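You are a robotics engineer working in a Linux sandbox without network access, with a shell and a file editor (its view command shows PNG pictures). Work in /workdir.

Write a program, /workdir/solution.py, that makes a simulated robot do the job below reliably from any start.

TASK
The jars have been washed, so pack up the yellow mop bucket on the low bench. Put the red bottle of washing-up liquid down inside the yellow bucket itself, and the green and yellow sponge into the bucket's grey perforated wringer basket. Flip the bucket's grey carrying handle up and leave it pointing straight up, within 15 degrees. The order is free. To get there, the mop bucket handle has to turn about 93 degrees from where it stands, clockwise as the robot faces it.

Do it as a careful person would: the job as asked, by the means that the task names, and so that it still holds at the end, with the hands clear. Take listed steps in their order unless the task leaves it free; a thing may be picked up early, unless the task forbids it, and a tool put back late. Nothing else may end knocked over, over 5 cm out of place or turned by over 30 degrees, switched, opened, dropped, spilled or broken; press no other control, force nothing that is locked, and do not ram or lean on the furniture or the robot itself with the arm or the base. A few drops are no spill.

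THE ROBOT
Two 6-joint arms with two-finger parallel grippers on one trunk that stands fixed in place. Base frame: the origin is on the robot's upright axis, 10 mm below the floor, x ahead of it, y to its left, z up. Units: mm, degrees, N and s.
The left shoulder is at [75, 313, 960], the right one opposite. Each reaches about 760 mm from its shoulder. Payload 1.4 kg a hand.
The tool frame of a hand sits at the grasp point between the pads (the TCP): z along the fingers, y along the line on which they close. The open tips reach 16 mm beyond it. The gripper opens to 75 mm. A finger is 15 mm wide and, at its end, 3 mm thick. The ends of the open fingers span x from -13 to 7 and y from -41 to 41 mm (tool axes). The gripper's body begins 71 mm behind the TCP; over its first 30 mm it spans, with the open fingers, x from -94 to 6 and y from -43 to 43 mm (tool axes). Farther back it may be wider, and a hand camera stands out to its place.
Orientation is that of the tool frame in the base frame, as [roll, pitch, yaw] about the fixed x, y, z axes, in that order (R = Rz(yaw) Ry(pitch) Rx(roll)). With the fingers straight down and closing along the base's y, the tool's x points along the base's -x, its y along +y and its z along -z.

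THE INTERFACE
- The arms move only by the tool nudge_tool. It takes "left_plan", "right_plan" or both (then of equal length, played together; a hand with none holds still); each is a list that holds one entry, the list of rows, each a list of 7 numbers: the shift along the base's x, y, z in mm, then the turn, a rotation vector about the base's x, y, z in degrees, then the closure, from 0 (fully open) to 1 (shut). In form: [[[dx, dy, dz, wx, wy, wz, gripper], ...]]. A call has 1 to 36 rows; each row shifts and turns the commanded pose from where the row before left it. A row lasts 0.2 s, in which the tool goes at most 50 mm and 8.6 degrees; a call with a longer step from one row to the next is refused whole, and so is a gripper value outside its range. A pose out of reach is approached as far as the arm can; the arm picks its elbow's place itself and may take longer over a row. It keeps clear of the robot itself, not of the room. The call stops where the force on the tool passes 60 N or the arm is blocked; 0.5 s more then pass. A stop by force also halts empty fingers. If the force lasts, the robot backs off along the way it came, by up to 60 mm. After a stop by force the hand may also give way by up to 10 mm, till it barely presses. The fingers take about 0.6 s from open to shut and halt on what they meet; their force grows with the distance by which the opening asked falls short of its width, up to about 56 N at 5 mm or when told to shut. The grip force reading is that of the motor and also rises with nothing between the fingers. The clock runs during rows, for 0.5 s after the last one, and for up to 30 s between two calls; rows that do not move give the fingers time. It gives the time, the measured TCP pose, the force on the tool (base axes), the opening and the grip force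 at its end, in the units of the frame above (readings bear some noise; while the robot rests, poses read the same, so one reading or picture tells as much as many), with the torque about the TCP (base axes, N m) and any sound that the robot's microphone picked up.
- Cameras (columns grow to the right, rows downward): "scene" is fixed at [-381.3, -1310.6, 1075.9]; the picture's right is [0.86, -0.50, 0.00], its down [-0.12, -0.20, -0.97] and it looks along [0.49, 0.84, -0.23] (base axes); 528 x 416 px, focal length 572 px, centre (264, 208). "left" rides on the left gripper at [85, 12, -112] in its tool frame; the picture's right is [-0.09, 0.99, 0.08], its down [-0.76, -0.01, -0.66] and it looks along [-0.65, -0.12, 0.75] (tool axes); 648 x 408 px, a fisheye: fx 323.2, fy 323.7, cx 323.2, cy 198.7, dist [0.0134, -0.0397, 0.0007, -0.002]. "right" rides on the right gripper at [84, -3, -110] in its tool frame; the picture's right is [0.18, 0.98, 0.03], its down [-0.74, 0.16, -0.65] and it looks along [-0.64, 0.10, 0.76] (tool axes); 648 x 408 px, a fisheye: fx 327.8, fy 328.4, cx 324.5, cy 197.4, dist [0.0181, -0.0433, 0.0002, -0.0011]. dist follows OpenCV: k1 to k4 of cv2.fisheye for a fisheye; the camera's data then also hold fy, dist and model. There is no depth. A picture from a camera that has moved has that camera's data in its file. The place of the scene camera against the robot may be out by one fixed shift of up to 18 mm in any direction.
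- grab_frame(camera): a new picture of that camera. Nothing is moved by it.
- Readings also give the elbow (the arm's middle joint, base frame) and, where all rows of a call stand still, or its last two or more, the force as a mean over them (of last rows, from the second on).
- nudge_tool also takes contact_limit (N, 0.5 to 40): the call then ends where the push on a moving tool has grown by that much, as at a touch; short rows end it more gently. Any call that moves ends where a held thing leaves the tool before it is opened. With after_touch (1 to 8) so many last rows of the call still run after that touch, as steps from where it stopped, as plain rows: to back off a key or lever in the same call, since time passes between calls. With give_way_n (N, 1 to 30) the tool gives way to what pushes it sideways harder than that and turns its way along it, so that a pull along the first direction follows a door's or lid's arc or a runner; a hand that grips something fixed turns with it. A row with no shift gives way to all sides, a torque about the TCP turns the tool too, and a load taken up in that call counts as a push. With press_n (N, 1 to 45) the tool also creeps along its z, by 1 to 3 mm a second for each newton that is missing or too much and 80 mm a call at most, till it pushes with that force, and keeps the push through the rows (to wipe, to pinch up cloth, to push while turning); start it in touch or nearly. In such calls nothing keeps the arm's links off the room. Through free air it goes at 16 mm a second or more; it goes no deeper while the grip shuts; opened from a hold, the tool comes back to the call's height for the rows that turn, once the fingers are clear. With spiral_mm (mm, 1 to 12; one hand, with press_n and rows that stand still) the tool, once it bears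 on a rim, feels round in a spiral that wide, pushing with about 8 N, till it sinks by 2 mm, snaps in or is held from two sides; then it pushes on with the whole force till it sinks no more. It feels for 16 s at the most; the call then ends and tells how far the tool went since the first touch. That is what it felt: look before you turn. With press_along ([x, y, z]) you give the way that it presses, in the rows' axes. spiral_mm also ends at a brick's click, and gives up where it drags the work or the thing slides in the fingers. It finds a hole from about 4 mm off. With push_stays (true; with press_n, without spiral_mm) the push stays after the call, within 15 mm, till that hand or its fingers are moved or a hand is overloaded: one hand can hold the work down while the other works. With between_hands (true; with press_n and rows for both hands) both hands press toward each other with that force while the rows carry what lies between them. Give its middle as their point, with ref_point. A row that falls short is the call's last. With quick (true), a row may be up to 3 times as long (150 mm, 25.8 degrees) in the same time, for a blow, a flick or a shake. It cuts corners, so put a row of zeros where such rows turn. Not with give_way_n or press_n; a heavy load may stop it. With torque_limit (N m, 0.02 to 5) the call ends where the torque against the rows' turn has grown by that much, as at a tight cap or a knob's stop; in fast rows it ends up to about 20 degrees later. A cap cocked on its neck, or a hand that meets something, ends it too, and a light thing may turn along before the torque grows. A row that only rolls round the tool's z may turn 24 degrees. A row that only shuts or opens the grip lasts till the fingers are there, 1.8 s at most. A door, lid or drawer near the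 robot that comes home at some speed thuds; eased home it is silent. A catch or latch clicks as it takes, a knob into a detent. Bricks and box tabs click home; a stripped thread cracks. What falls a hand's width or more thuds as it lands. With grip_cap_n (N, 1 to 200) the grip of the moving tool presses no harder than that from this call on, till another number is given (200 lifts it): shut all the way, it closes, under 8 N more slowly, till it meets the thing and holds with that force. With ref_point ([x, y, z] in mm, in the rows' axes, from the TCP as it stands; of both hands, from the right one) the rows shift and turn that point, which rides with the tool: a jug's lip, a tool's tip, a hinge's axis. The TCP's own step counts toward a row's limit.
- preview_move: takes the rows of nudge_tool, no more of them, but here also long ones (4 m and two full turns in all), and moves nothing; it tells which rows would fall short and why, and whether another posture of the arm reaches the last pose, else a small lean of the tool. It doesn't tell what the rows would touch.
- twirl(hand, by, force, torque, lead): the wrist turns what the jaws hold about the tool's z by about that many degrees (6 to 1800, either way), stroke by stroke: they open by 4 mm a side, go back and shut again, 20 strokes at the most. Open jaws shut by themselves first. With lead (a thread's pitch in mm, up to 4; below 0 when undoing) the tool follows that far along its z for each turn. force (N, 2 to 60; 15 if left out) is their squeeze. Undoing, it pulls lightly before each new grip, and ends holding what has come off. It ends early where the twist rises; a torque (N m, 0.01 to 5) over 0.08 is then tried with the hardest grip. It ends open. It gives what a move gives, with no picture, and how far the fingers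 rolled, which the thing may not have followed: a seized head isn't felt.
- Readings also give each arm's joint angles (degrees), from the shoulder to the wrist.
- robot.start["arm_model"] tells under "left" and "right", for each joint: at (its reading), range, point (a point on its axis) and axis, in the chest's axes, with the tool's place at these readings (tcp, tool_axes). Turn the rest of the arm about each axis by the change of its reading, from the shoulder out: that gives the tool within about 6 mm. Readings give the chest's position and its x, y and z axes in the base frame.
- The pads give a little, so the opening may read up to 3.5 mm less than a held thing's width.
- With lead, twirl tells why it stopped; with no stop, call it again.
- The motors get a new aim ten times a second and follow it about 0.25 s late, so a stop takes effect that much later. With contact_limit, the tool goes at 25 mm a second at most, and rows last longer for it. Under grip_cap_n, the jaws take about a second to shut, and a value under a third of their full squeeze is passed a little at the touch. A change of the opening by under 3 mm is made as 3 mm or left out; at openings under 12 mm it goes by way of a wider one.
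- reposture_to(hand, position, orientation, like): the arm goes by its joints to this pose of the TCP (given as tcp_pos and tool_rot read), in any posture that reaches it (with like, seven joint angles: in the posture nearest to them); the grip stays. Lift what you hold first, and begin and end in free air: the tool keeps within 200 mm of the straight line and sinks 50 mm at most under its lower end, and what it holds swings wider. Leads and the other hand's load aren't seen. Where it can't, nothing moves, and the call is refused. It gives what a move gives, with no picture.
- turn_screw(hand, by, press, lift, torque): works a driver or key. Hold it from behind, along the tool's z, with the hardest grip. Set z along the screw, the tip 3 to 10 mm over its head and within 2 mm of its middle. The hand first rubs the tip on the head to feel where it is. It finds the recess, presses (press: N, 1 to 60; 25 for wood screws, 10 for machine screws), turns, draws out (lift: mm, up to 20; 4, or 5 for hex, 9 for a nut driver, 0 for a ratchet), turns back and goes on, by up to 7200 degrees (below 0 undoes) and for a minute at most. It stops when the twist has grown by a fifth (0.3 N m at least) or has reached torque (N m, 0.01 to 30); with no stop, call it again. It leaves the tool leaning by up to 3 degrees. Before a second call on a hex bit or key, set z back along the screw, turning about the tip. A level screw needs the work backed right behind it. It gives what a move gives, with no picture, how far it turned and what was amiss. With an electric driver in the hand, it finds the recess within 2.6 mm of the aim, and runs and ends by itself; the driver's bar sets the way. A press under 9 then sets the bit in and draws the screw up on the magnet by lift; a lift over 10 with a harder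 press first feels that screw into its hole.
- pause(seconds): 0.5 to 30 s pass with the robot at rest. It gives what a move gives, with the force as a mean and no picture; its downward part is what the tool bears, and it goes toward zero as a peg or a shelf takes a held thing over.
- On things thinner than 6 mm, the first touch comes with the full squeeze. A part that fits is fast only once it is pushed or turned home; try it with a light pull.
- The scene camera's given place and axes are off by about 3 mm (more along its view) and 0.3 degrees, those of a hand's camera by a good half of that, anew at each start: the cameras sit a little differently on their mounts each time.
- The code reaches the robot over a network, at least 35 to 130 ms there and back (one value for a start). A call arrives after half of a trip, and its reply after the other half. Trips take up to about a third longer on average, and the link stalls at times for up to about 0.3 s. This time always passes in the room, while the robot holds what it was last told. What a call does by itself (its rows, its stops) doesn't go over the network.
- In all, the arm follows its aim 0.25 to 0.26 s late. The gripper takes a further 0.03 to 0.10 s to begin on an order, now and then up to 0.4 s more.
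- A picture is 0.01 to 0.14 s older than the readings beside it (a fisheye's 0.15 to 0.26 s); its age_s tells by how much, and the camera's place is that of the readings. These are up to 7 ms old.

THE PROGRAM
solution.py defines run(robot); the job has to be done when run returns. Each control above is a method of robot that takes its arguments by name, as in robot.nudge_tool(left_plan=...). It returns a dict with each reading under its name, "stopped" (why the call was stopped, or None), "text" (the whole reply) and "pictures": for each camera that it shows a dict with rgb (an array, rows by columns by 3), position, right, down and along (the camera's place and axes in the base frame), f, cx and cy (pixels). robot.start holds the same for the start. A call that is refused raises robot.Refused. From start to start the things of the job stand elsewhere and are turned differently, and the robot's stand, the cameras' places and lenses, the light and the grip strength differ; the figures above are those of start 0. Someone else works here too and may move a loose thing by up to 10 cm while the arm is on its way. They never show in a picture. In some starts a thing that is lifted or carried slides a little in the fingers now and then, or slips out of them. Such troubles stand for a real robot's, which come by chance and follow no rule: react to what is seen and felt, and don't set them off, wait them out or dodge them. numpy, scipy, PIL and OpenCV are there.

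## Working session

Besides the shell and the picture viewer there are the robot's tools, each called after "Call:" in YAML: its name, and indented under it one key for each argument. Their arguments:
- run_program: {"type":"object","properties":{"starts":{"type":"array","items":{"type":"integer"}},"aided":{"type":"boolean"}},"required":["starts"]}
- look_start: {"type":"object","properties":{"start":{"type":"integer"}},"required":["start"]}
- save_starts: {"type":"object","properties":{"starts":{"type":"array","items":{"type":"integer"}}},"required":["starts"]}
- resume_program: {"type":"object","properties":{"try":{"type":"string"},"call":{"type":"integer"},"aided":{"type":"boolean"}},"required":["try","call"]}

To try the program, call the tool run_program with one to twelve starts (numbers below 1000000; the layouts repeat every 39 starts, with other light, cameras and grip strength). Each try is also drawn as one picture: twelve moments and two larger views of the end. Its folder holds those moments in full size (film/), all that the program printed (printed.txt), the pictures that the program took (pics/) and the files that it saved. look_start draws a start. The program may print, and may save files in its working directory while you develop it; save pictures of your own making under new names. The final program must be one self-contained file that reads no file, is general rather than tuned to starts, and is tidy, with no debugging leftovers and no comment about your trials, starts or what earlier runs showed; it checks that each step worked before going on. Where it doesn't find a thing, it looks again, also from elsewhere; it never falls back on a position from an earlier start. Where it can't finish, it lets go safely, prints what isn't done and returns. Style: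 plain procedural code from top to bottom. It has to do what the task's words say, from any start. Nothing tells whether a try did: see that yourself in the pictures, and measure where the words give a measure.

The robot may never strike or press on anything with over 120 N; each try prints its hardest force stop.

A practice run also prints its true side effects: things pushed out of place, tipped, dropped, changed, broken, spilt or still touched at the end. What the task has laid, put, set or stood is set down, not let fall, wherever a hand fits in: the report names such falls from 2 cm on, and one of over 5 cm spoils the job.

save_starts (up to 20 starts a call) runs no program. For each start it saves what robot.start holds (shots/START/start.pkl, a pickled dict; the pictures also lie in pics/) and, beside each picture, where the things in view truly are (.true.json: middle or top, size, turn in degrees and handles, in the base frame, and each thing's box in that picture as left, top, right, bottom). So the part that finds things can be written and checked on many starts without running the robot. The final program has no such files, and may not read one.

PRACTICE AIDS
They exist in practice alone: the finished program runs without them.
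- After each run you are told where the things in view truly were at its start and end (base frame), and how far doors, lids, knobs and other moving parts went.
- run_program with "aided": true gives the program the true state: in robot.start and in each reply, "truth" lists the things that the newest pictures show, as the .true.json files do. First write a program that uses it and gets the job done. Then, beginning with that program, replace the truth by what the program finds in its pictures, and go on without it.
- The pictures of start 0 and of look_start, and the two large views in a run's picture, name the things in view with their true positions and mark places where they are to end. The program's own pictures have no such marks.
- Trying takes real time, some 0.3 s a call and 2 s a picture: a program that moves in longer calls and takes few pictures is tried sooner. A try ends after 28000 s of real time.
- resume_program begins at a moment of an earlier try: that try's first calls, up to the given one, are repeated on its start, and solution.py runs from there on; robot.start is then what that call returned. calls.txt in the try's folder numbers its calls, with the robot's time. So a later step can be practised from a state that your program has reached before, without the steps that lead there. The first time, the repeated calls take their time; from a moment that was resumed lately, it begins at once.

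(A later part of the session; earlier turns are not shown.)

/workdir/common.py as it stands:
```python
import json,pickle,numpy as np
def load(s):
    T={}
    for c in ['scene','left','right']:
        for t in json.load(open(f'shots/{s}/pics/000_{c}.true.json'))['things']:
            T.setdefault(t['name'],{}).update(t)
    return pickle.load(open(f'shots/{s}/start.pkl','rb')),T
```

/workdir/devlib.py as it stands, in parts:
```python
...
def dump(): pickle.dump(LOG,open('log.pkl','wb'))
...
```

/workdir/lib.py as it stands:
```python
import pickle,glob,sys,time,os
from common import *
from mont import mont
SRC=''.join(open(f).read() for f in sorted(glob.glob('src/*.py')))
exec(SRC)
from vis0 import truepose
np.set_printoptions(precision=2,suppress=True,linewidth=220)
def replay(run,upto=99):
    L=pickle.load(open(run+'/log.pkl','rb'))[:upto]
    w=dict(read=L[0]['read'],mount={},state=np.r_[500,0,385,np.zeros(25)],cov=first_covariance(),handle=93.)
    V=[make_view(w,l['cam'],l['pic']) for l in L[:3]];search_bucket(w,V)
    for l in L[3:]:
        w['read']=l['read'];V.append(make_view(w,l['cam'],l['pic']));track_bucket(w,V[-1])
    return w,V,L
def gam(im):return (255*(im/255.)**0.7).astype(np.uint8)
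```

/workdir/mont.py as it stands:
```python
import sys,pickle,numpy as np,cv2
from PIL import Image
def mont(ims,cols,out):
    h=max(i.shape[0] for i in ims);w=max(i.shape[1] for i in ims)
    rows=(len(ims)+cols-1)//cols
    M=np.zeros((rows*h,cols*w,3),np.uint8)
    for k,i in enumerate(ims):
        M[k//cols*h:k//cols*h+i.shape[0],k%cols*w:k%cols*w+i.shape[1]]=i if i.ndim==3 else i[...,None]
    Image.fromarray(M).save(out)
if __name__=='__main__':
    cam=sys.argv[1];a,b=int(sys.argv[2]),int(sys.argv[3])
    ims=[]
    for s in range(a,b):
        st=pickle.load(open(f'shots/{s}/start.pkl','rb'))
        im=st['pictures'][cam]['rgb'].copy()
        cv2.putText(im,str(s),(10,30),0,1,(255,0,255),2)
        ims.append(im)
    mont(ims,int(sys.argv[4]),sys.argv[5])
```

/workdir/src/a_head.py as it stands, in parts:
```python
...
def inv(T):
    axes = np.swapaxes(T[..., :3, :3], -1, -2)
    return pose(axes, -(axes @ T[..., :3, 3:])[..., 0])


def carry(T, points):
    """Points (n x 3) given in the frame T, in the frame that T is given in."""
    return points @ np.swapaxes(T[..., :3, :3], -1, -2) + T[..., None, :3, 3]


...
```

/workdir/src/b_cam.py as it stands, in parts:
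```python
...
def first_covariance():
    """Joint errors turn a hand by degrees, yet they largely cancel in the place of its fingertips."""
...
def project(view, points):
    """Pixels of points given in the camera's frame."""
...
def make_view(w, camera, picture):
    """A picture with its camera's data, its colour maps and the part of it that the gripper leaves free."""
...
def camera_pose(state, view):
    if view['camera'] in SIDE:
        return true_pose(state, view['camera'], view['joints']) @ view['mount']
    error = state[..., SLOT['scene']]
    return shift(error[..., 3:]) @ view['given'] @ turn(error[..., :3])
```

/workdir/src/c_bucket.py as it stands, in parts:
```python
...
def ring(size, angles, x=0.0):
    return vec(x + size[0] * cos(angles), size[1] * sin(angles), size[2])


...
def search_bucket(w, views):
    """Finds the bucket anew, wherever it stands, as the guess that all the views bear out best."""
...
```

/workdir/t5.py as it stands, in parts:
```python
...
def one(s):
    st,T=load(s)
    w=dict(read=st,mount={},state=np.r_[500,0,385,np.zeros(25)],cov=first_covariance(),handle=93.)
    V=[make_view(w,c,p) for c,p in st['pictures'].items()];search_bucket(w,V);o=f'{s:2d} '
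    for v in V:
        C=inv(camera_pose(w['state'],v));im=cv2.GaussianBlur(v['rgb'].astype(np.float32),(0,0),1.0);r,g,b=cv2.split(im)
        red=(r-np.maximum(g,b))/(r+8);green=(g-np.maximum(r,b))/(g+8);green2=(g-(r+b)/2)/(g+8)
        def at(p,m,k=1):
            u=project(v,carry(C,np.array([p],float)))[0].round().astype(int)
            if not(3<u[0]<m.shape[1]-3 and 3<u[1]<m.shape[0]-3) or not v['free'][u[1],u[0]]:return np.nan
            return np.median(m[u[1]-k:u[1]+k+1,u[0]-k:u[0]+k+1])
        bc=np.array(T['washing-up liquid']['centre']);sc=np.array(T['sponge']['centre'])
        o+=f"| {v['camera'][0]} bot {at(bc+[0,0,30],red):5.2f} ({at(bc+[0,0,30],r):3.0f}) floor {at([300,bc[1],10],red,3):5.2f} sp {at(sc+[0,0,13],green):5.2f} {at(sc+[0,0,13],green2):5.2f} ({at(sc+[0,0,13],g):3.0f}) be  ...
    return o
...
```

View /workdir/v/a.png

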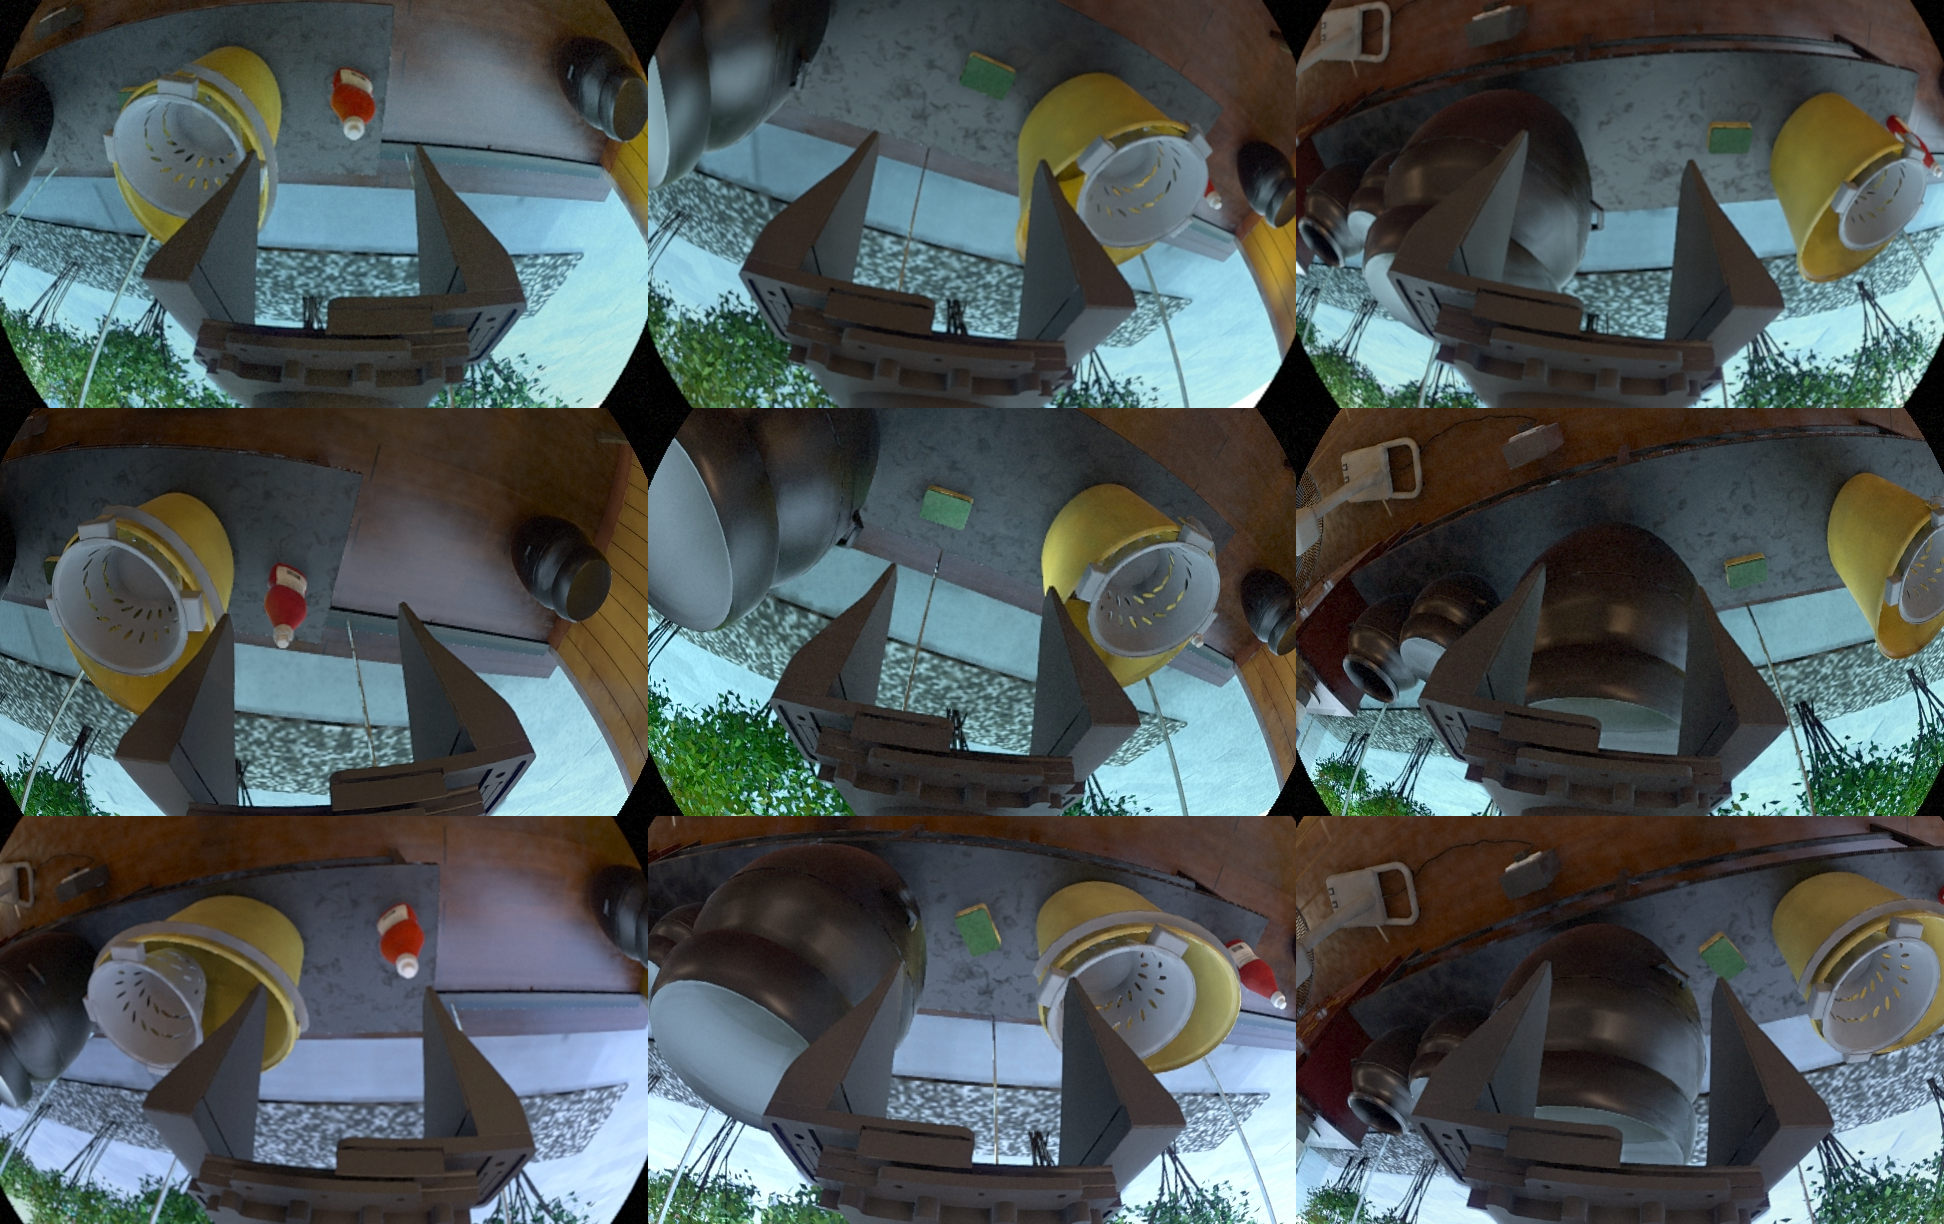

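```bash
cd /workdir && export OMP_NUM_THREADS=1 OPENBLAS_NUM_THREADS=1 && cat > t6.py <<'E'
from lib import *
ims=[]
for s in [4,18,24]:
    L=pickle.load(open(f'runs/006_start{s}/log.pkl','rb'))
    for i in (3,4):
        im=L[i]['pic']['rgb'];ims.append(gam(im))
    r,g,b=cv2.split(cv2.GaussianBlur(im.astype(np.float32),(0,0),0.6))
    red=(r-np.maximum(g,b))/(r+8)
    ims.append(np.dstack([(red>t)*255 for t in (0.35,0.45,0.55)]).astype(np.uint8))
mont(ims,3,'v/a.png')
E
python t6.py
```

```text
(no output)
```

View /workdir/v/a.png

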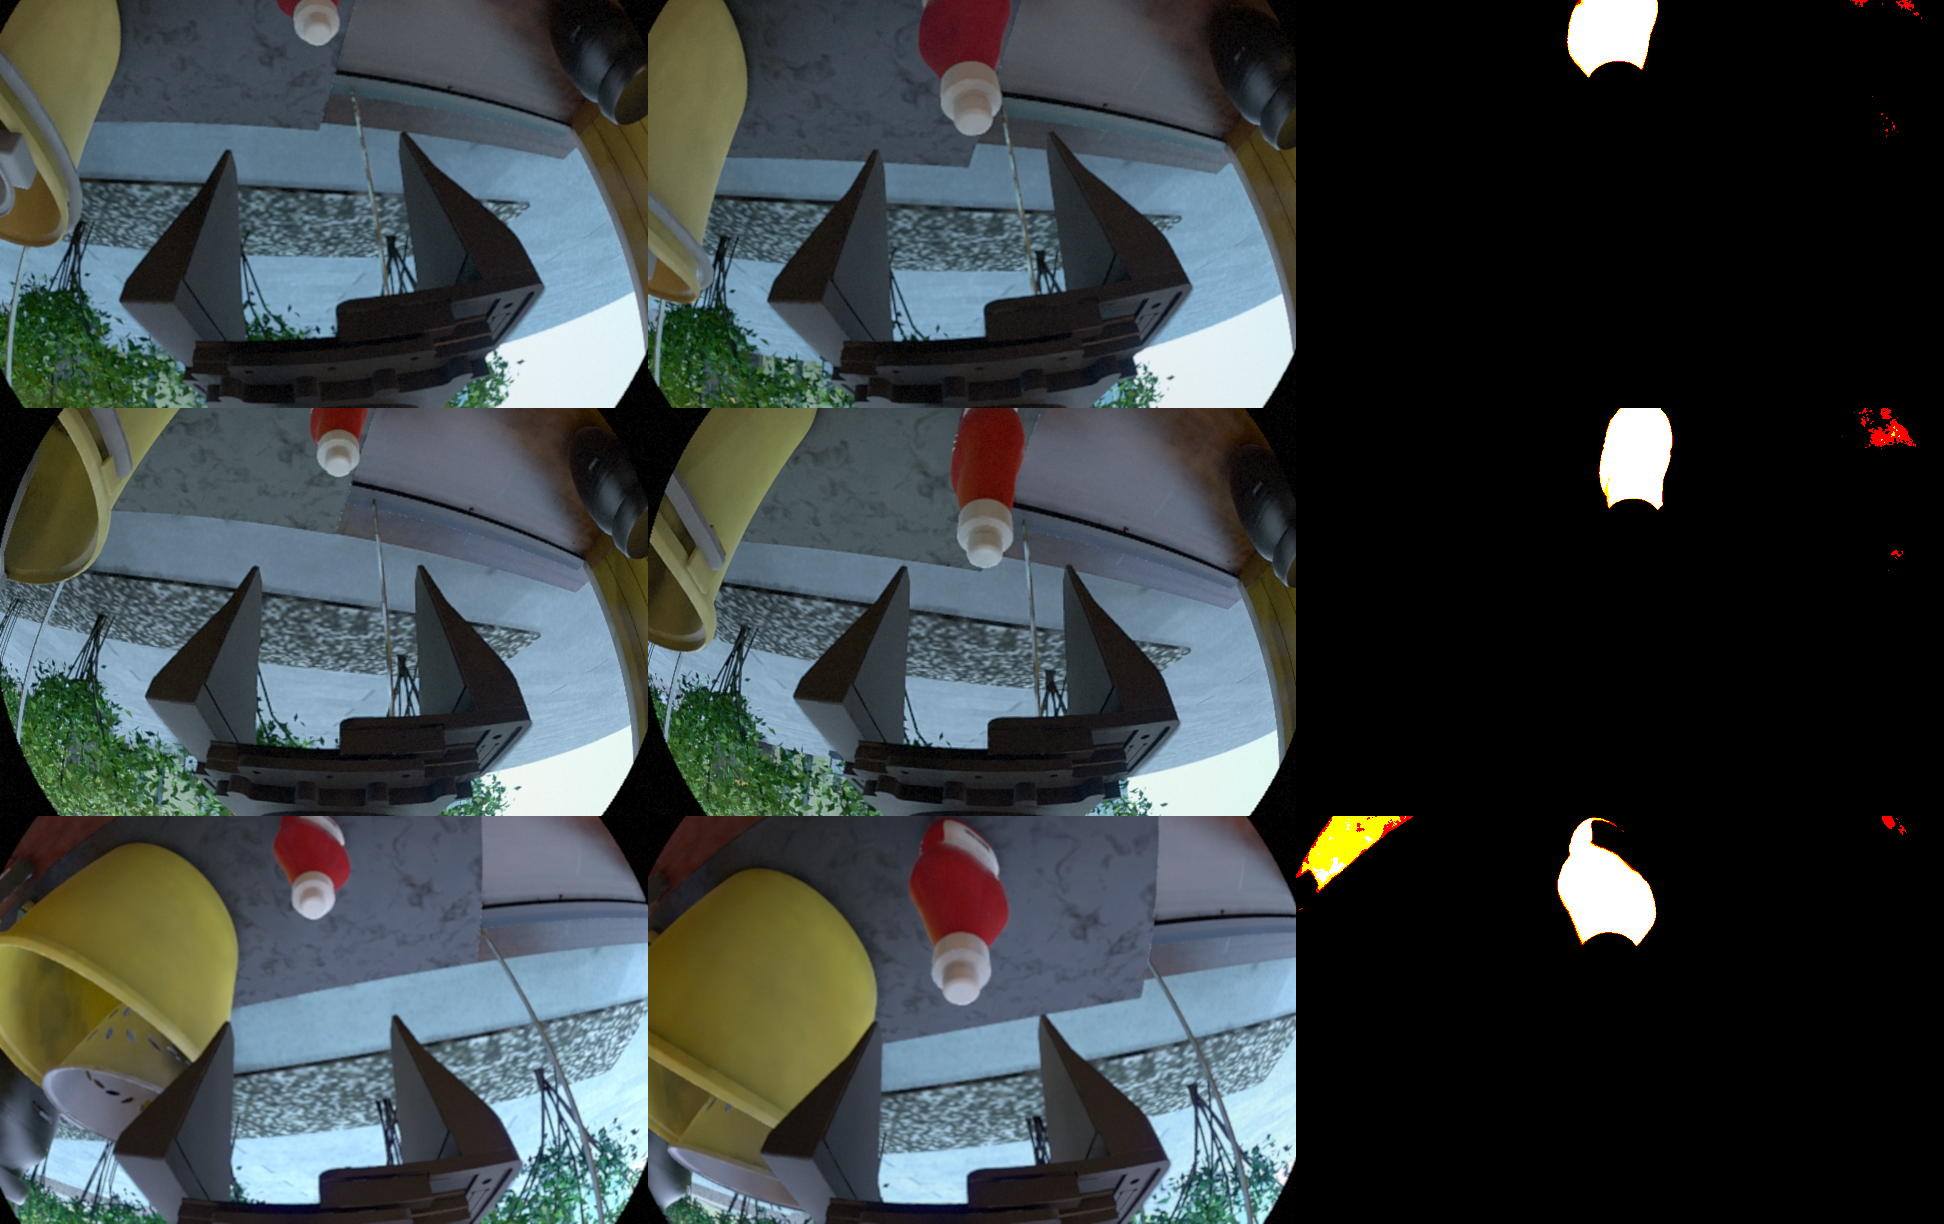

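```bash
cd /workdir && export OMP_NUM_THREADS=1 OPENBLAS_NUM_THREADS=1 && cat > t7.py <<'E'
from lib import *
from multiprocessing import Pool
def startw(s):
    st,T=load(s)
    w=dict(read=st,mount={},state=np.r_[500,0,385,np.zeros(25)],cov=first_covariance(),handle=93.)
    V=[make_view(w,c,p) for c,p in st['pictures'].items()];search_bucket(w,V)
    return w,V,T
if __name__=='__main__':
    A=Pool(2).map(startw,range(40))
    for r in sorted(glob.glob('runs/010*')):
        w,V,L=replay(r);A.append((w,V[3:],L[-1]['truth']))
    pickle.dump(A,open('A.pkl','wb'))
E
python t7.py; cat > t8.py <<'E'
from lib import *
A=pickle.load(open('A.pkl','rb'))
for k,(w,V,T) in enumerate(A):
  for v in V:
    if v['camera']!='left':continue
    c=np.array(T['washing-up liquid']['centre'])+[0,0,35]
    px=project(v,carry(inv(camera_pose(w['state'],v)),c[None]))[0].astype(int)
    if not(0<=px[1]<408 and v['free'][px[1],px[0]]):continue
    r,g,b=cv2.split(cv2.GaussianBlur(v['rgb'].astype(np.float32),(0,0),1.5))
    o=f'{k} {r[px[1],px[0]]:.0f} {g[px[1],px[0]]:.0f} {b[px[1],px[0]]:.0f} '
    Y,X=np.indices(r.shape);far=(np.hypot(X-px[0],Y-px[1])>70)&(v['free']>0)
    for f in [(r-np.maximum(g,b))/(r+8),(r-np.maximum(g,b))/(r+30),(r-g-abs(g-b))/(r+30),(r-np.maximum(g,b))/(r+60)]:
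        o+=f'| {f[px[1],px[0]]:.2f} {np.sort(f[far])[-150]:.2f} '
    print(o)
E
python t8.py
```

```text
1 85 21 13 | 0.69 0.39 | 0.56 0.25 | 0.49 0.07 | 0.44 0.17 
2 72 4 14 | 0.72 0.39 | 0.56 0.23 | 0.56 0.19 | 0.44 0.17 
3 72 14 1 | 0.72 0.48 | 0.56 0.32 | 0.43 0.24 | 0.44 0.24 
4 71 16 21 | 0.63 0.39 | 0.49 0.24 | 0.49 0.17 | 0.38 0.16 
5 110 5 11 | 0.84 0.40 | 0.71 0.31 | 0.71 0.13 | 0.58 0.26 
6 90 10 10 | 0.82 0.50 | 0.67 0.31 | 0.67 0.23 | 0.53 0.20 
7 86 61 59 | 0.27 0.43 | 0.22 0.27 | 0.20 0.19 | 0.17 0.19 
8 102 8 16 | 0.78 0.54 | 0.65 0.37 | 0.65 0.37 | 0.53 0.26 
9 90 22 10 | 0.69 0.39 | 0.56 0.26 | 0.46 0.22 | 0.45 0.18 
10 73 10 9 | 0.78 0.44 | 0.61 0.28 | 0.61 0.15 | 0.48 0.20 
11 136 161 169 | -0.22 0.50 | -0.19 0.34 | -0.19 0.28 | -0.16 0.24 
12 75 45 37 | 0.36 0.48 | 0.29 0.29 | 0.22 0.28 | 0.22 0.19 
13 97 14 1 | 0.80 0.53 | 0.66 0.37 | 0.56 0.19 | 0.53 0.27 
15 93 15 8 | 0.77 0.38 | 0.64 0.23 | 0.58 0.17 | 0.51 0.16 
16 63 7 9 | 0.76 0.44 | 0.58 0.27 | 0.58 0.17 | 0.44 0.18 
17 84 13 1 | 0.77 0.48 | 0.62 0.26 | 0.52 0.21 | 0.49 0.17 
18 90 15 11 | 0.76 0.45 | 0.62 0.29 | 0.59 0.13 | 0.50 0.20 
19 103 17 4 | 0.78 0.54 | 0.65 0.43 | 0.56 0.29 | 0.53 0.34 
21 106 69 57 | 0.32 0.45 | 0.27 0.28 | 0.18 0.18 | 0.22 0.19 
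22 87 11 5 | 0.80 0.53 | 0.65 0.35 | 0.60 0.21 | 0.51 0.25 
23 77 9 18 | 0.70 0.44 | 0.55 0.31 | 0.55 0.19 | 0.43 0.23 
24 76 9 9 | 0.79 0.59 | 0.63 0.38 | 0.62 0.33 | 0.49 0.26 
25 66 18 9 | 0.64 0.38 | 0.50 0.22 | 0.40 0.17 | 0.38 0.14 
26 90 13 13 | 0.78 0.35 | 0.64 0.23 | 0.64 0.13 | 0.51 0.16 
27 84 10 2 | 0.80 0.53 | 0.65 0.34 | 0.57 0.20 | 0.51 0.23 
28 76 5 0 | 0.84 0.53 | 0.67 0.33 | 0.62 0.31 | 0.52 0.24 
29 70 8 7 | 0.79 0.44 | 0.62 0.29 | 0.60 0.12 | 0.47 0.20 
30 72 14 4 | 0.73 0.42 | 0.57 0.31 | 0.48 0.21 | 0.44 0.24 
31 66 28 17 | 0.51 0.35 | 0.39 0.21 | 0.28 0.13 | 0.30 0.14 
33 101 19 4 | 0.75 0.52 | 0.62 0.34 | 0.51 0.29 | 0.51 0.23 
34 94 85 96 | -0.02 0.41 | -0.02 0.26 | -0.02 0.25 | -0.02 0.18 
35 72 6 17 | 0.69 0.48 | 0.54 0.34 | 0.54 0.28 | 0.42 0.24 
36 85 56 49 | 0.31 0.43 | 0.25 0.28 | 0.19 0.21 | 0.20 0.19 
37 96 6 2 | 0.86 0.43 | 0.71 0.31 | 0.68 0.16 | 0.57 0.25 
39 89 8 1 | 0.84 0.61 | 0.68 0.39 | 0.63 0.32 | 0.55 0.27 
40 71 7 1 | 0.81 0.37 | 0.63 0.27 | 0.57 0.10 | 0.49 0.20 
41 65 7 7 | 0.79 0.45 | 0.61 0.30 | 0.60 0.17 | 0.46 0.22 
42 67 46 45 | 0.29 0.50 | 0.22 0.31 | 0.21 0.25 | 0.17 0.20 
43 79 9 6 | 0.80 0.37 | 0.64 0.23 | 0.61 0.15 | 0.50 0.16 
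44 108 11 17 | 0.78 0.45 | 0.66 0.30 | 0.66 0.16 | 0.54 0.22 
45 75 36 33 | 0.47 0.56 | 0.37 0.36 | 0.35 0.32 | 0.29 0.24 
46 87 10 1 | 0.81 0.53 | 0.66 0.34 | 0.58 0.20 | 0.53 0.23 
47 68 9 10 | 0.76 0.44 | 0.59 0.29 | 0.59 0.11 | 0.45 0.20 
48 75 48 43 | 0.33 0.41 | 0.26 0.29 | 0.21 0.23 | 0.20 0.20 
49 126 134 142 | -0.12 0.41 | -0.10 0.26 | -0.10 0.25 | -0.08 0.18 
50 99 6 15 | 0.79 0.52 | 0.65 0.36 | 0.65 0.36 | 0.53 0.26 
51 95 21 8 | 0.72 0.40 | 0.59 0.26 | 0.50 0.23 | 0.48 0.18 
```

```bash
cd /workdir && export OMP_NUM_THREADS=1 OPENBLAS_NUM_THREADS=1 && cat > t9.py <<'E'
from lib import *
A=pickle.load(open('A.pkl','rb'))
ims=[]
PRO=[(115,0),(150,80),(175,170),(182,240),(172,300),(148,345),(152,385),(145,420),(122,444)]
for k,(w,V,T) in enumerate(A):
    if 'jar lid' in T: print(k,T['jar lid'],w['state'][2],[n for n in T if 'jar' in n or n not in ('washing-up liquid','sponge','mop bucket','mop bucket handle')])
    if k in (40,41,46) and 'jar lid' in T:
        for v in V[1:]:
            im=gam(v['rgb']);c=np.r_[T['jar lid']['centre'][:2],w['state'][2]]
            for r,z in PRO:
                for p in project(v,carry(inv(camera_pose(w['state'],v)),c+ring((r,r,z),np.arange(0,360,6)))): cv2.circle(im,tuple(p.astype(int)),0,(255,0,255),1)
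            ims.append(im)
mont(ims,3,'v/a.png')
E
python t9.py
```

```text
1 {'name': 'jar lid', 'centre': [532.0, -499.0, 794.0], 'size': [295.0, 286.0, 54.0], 'yaw': -104.0, 'tilt': 0, 'foot_top_z': [767.0, 821.0], 'box': [-1, 61, 162, 285]} 376.01718475536455 ['jar lid']
15 {'name': 'jar lid', 'centre': [553.0, -550.0, 800.0], 'size': [295.0, 286.0, 54.0], 'yaw': -46.0, 'tilt': 0, 'foot_top_z': [773.0, 827.0], 'box': [-9, 168, 167, 357]} 382.96319808757937 ['jar lid']
23 {'name': 'jar lid', 'centre': [541.0, -500.0, 794.0], 'size': [295.0, 286.0, 54.0], 'yaw': -98.0, 'tilt': 0, 'foot_top_z': [767.0, 821.0], 'box': [1, 145, 177, 361]} 375.7443219422285 ['jar lid']
34 {'name': 'jar lid', 'centre': [499.0, -450.0, 807.0], 'size': [295.0, 286.0, 54.0], 'yaw': -83.0, 'tilt': 0, 'foot_top_z': [780.0, 834.0], 'box': [5, 44, 183, 271]} 388.4621262697116 ['jar lid']
40 {'name': 'jar lid', 'centre': [512.0, -636.0, 810.0], 'size': [295.0, 286.0, 54.0], 'yaw': -102.0, 'tilt': 0, 'foot_top_z': [783.0, 837.0]} 388.46962722131616 ['jar lid']
41 {'name': 'jar lid', 'centre': [557.0, -482.0, 801.0], 'size': [295.0, 286.0, 54.0], 'yaw': -105.0, 'tilt': 0, 'foot_top_z': [774.0, 828.0]} 377.32780374232 ['jar lid', 'earthenware jar']
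43 {'name': 'jar lid', 'centre': [553.0, -550.0, 800.0], 'size': [295.0, 286.0, 54.0], 'yaw': -46.0, 'tilt': 0, 'foot_top_z': [773.0, 827.0]} 382.60507193255404 ['jar lid']
44 {'name': 'jar lid', 'centre': [502.0, -590.0, 792.0], 'size': [295.0, 286.0, 54.0], 'yaw': -64.0, 'tilt': 0, 'foot_top_z': [765.0, 819.0]} 370.8020428481129 ['jar lid', 'earthenware jar']
45 {'name': 'jar lid', 'centre': [511.0, -600.0, 791.0], 'size': [295.0, 286.0, 54.0], 'yaw': -115.0, 'tilt': 0, 'foot_top_z': [764.0, 818.0]} 372.20155691100854 ['jar lid']
46 {'name': 'jar lid', 'centre': [554.0, -521.0, 796.0], 'size': [295.0, 286.0, 54.0], 'yaw': -52.0, 'tilt': 0, 'foot_top_z': [769.0, 823.0]} 375.57693717900656 ['jar lid', 'earthenware jar']
47 {'name': 'jar lid', 'centre': [594.0, -549.0, 803.0], 'size': [295.0, 286.0, 54.0], 'yaw': -26.0, 'tilt': 0, 'foot_top_z': [776.0, 830.0]} 385.0711094549689 ['jar lid']
48 {'name': 'jar lid', 'centre': [527.0, -585.0, 792.0], 'size': [295.0, 286.0, 54.0], 'yaw': -131.0, 'tilt': 0, 'foot_top_z': [765.0, 819.0]} 372.50428761544555 ['jar lid']
49 {'name': 'jar lid', 'centre': [499.0, -450.0, 807.0], 'size': [295.0, 286.0, 54.0], 'yaw': -83.0, 'tilt': 0, 'foot_top_z': [780.0, 834.0]} 388.21169487354246 ['jar lid', 'earthenware jar']
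50 {'name': 'jar lid', 'centre': [456.0, -607.0, 792.0], 'size': [295.0, 286.0, 54.0], 'yaw': -90.0, 'tilt': 0, 'foot_top_z': [765.0, 819.0]} 373.6766722252168 ['jar lid', 'earthenware jar']
51 {'name': 'jar lid', 'centre': [553.0, -616.0, 794.0], 'size': [295.0, 286.0, 54.0], 'yaw': -123.0, 'tilt': 0, 'foot_top_z': [767.0, 821.0]} 378.0638007982501 ['jar lid']
```

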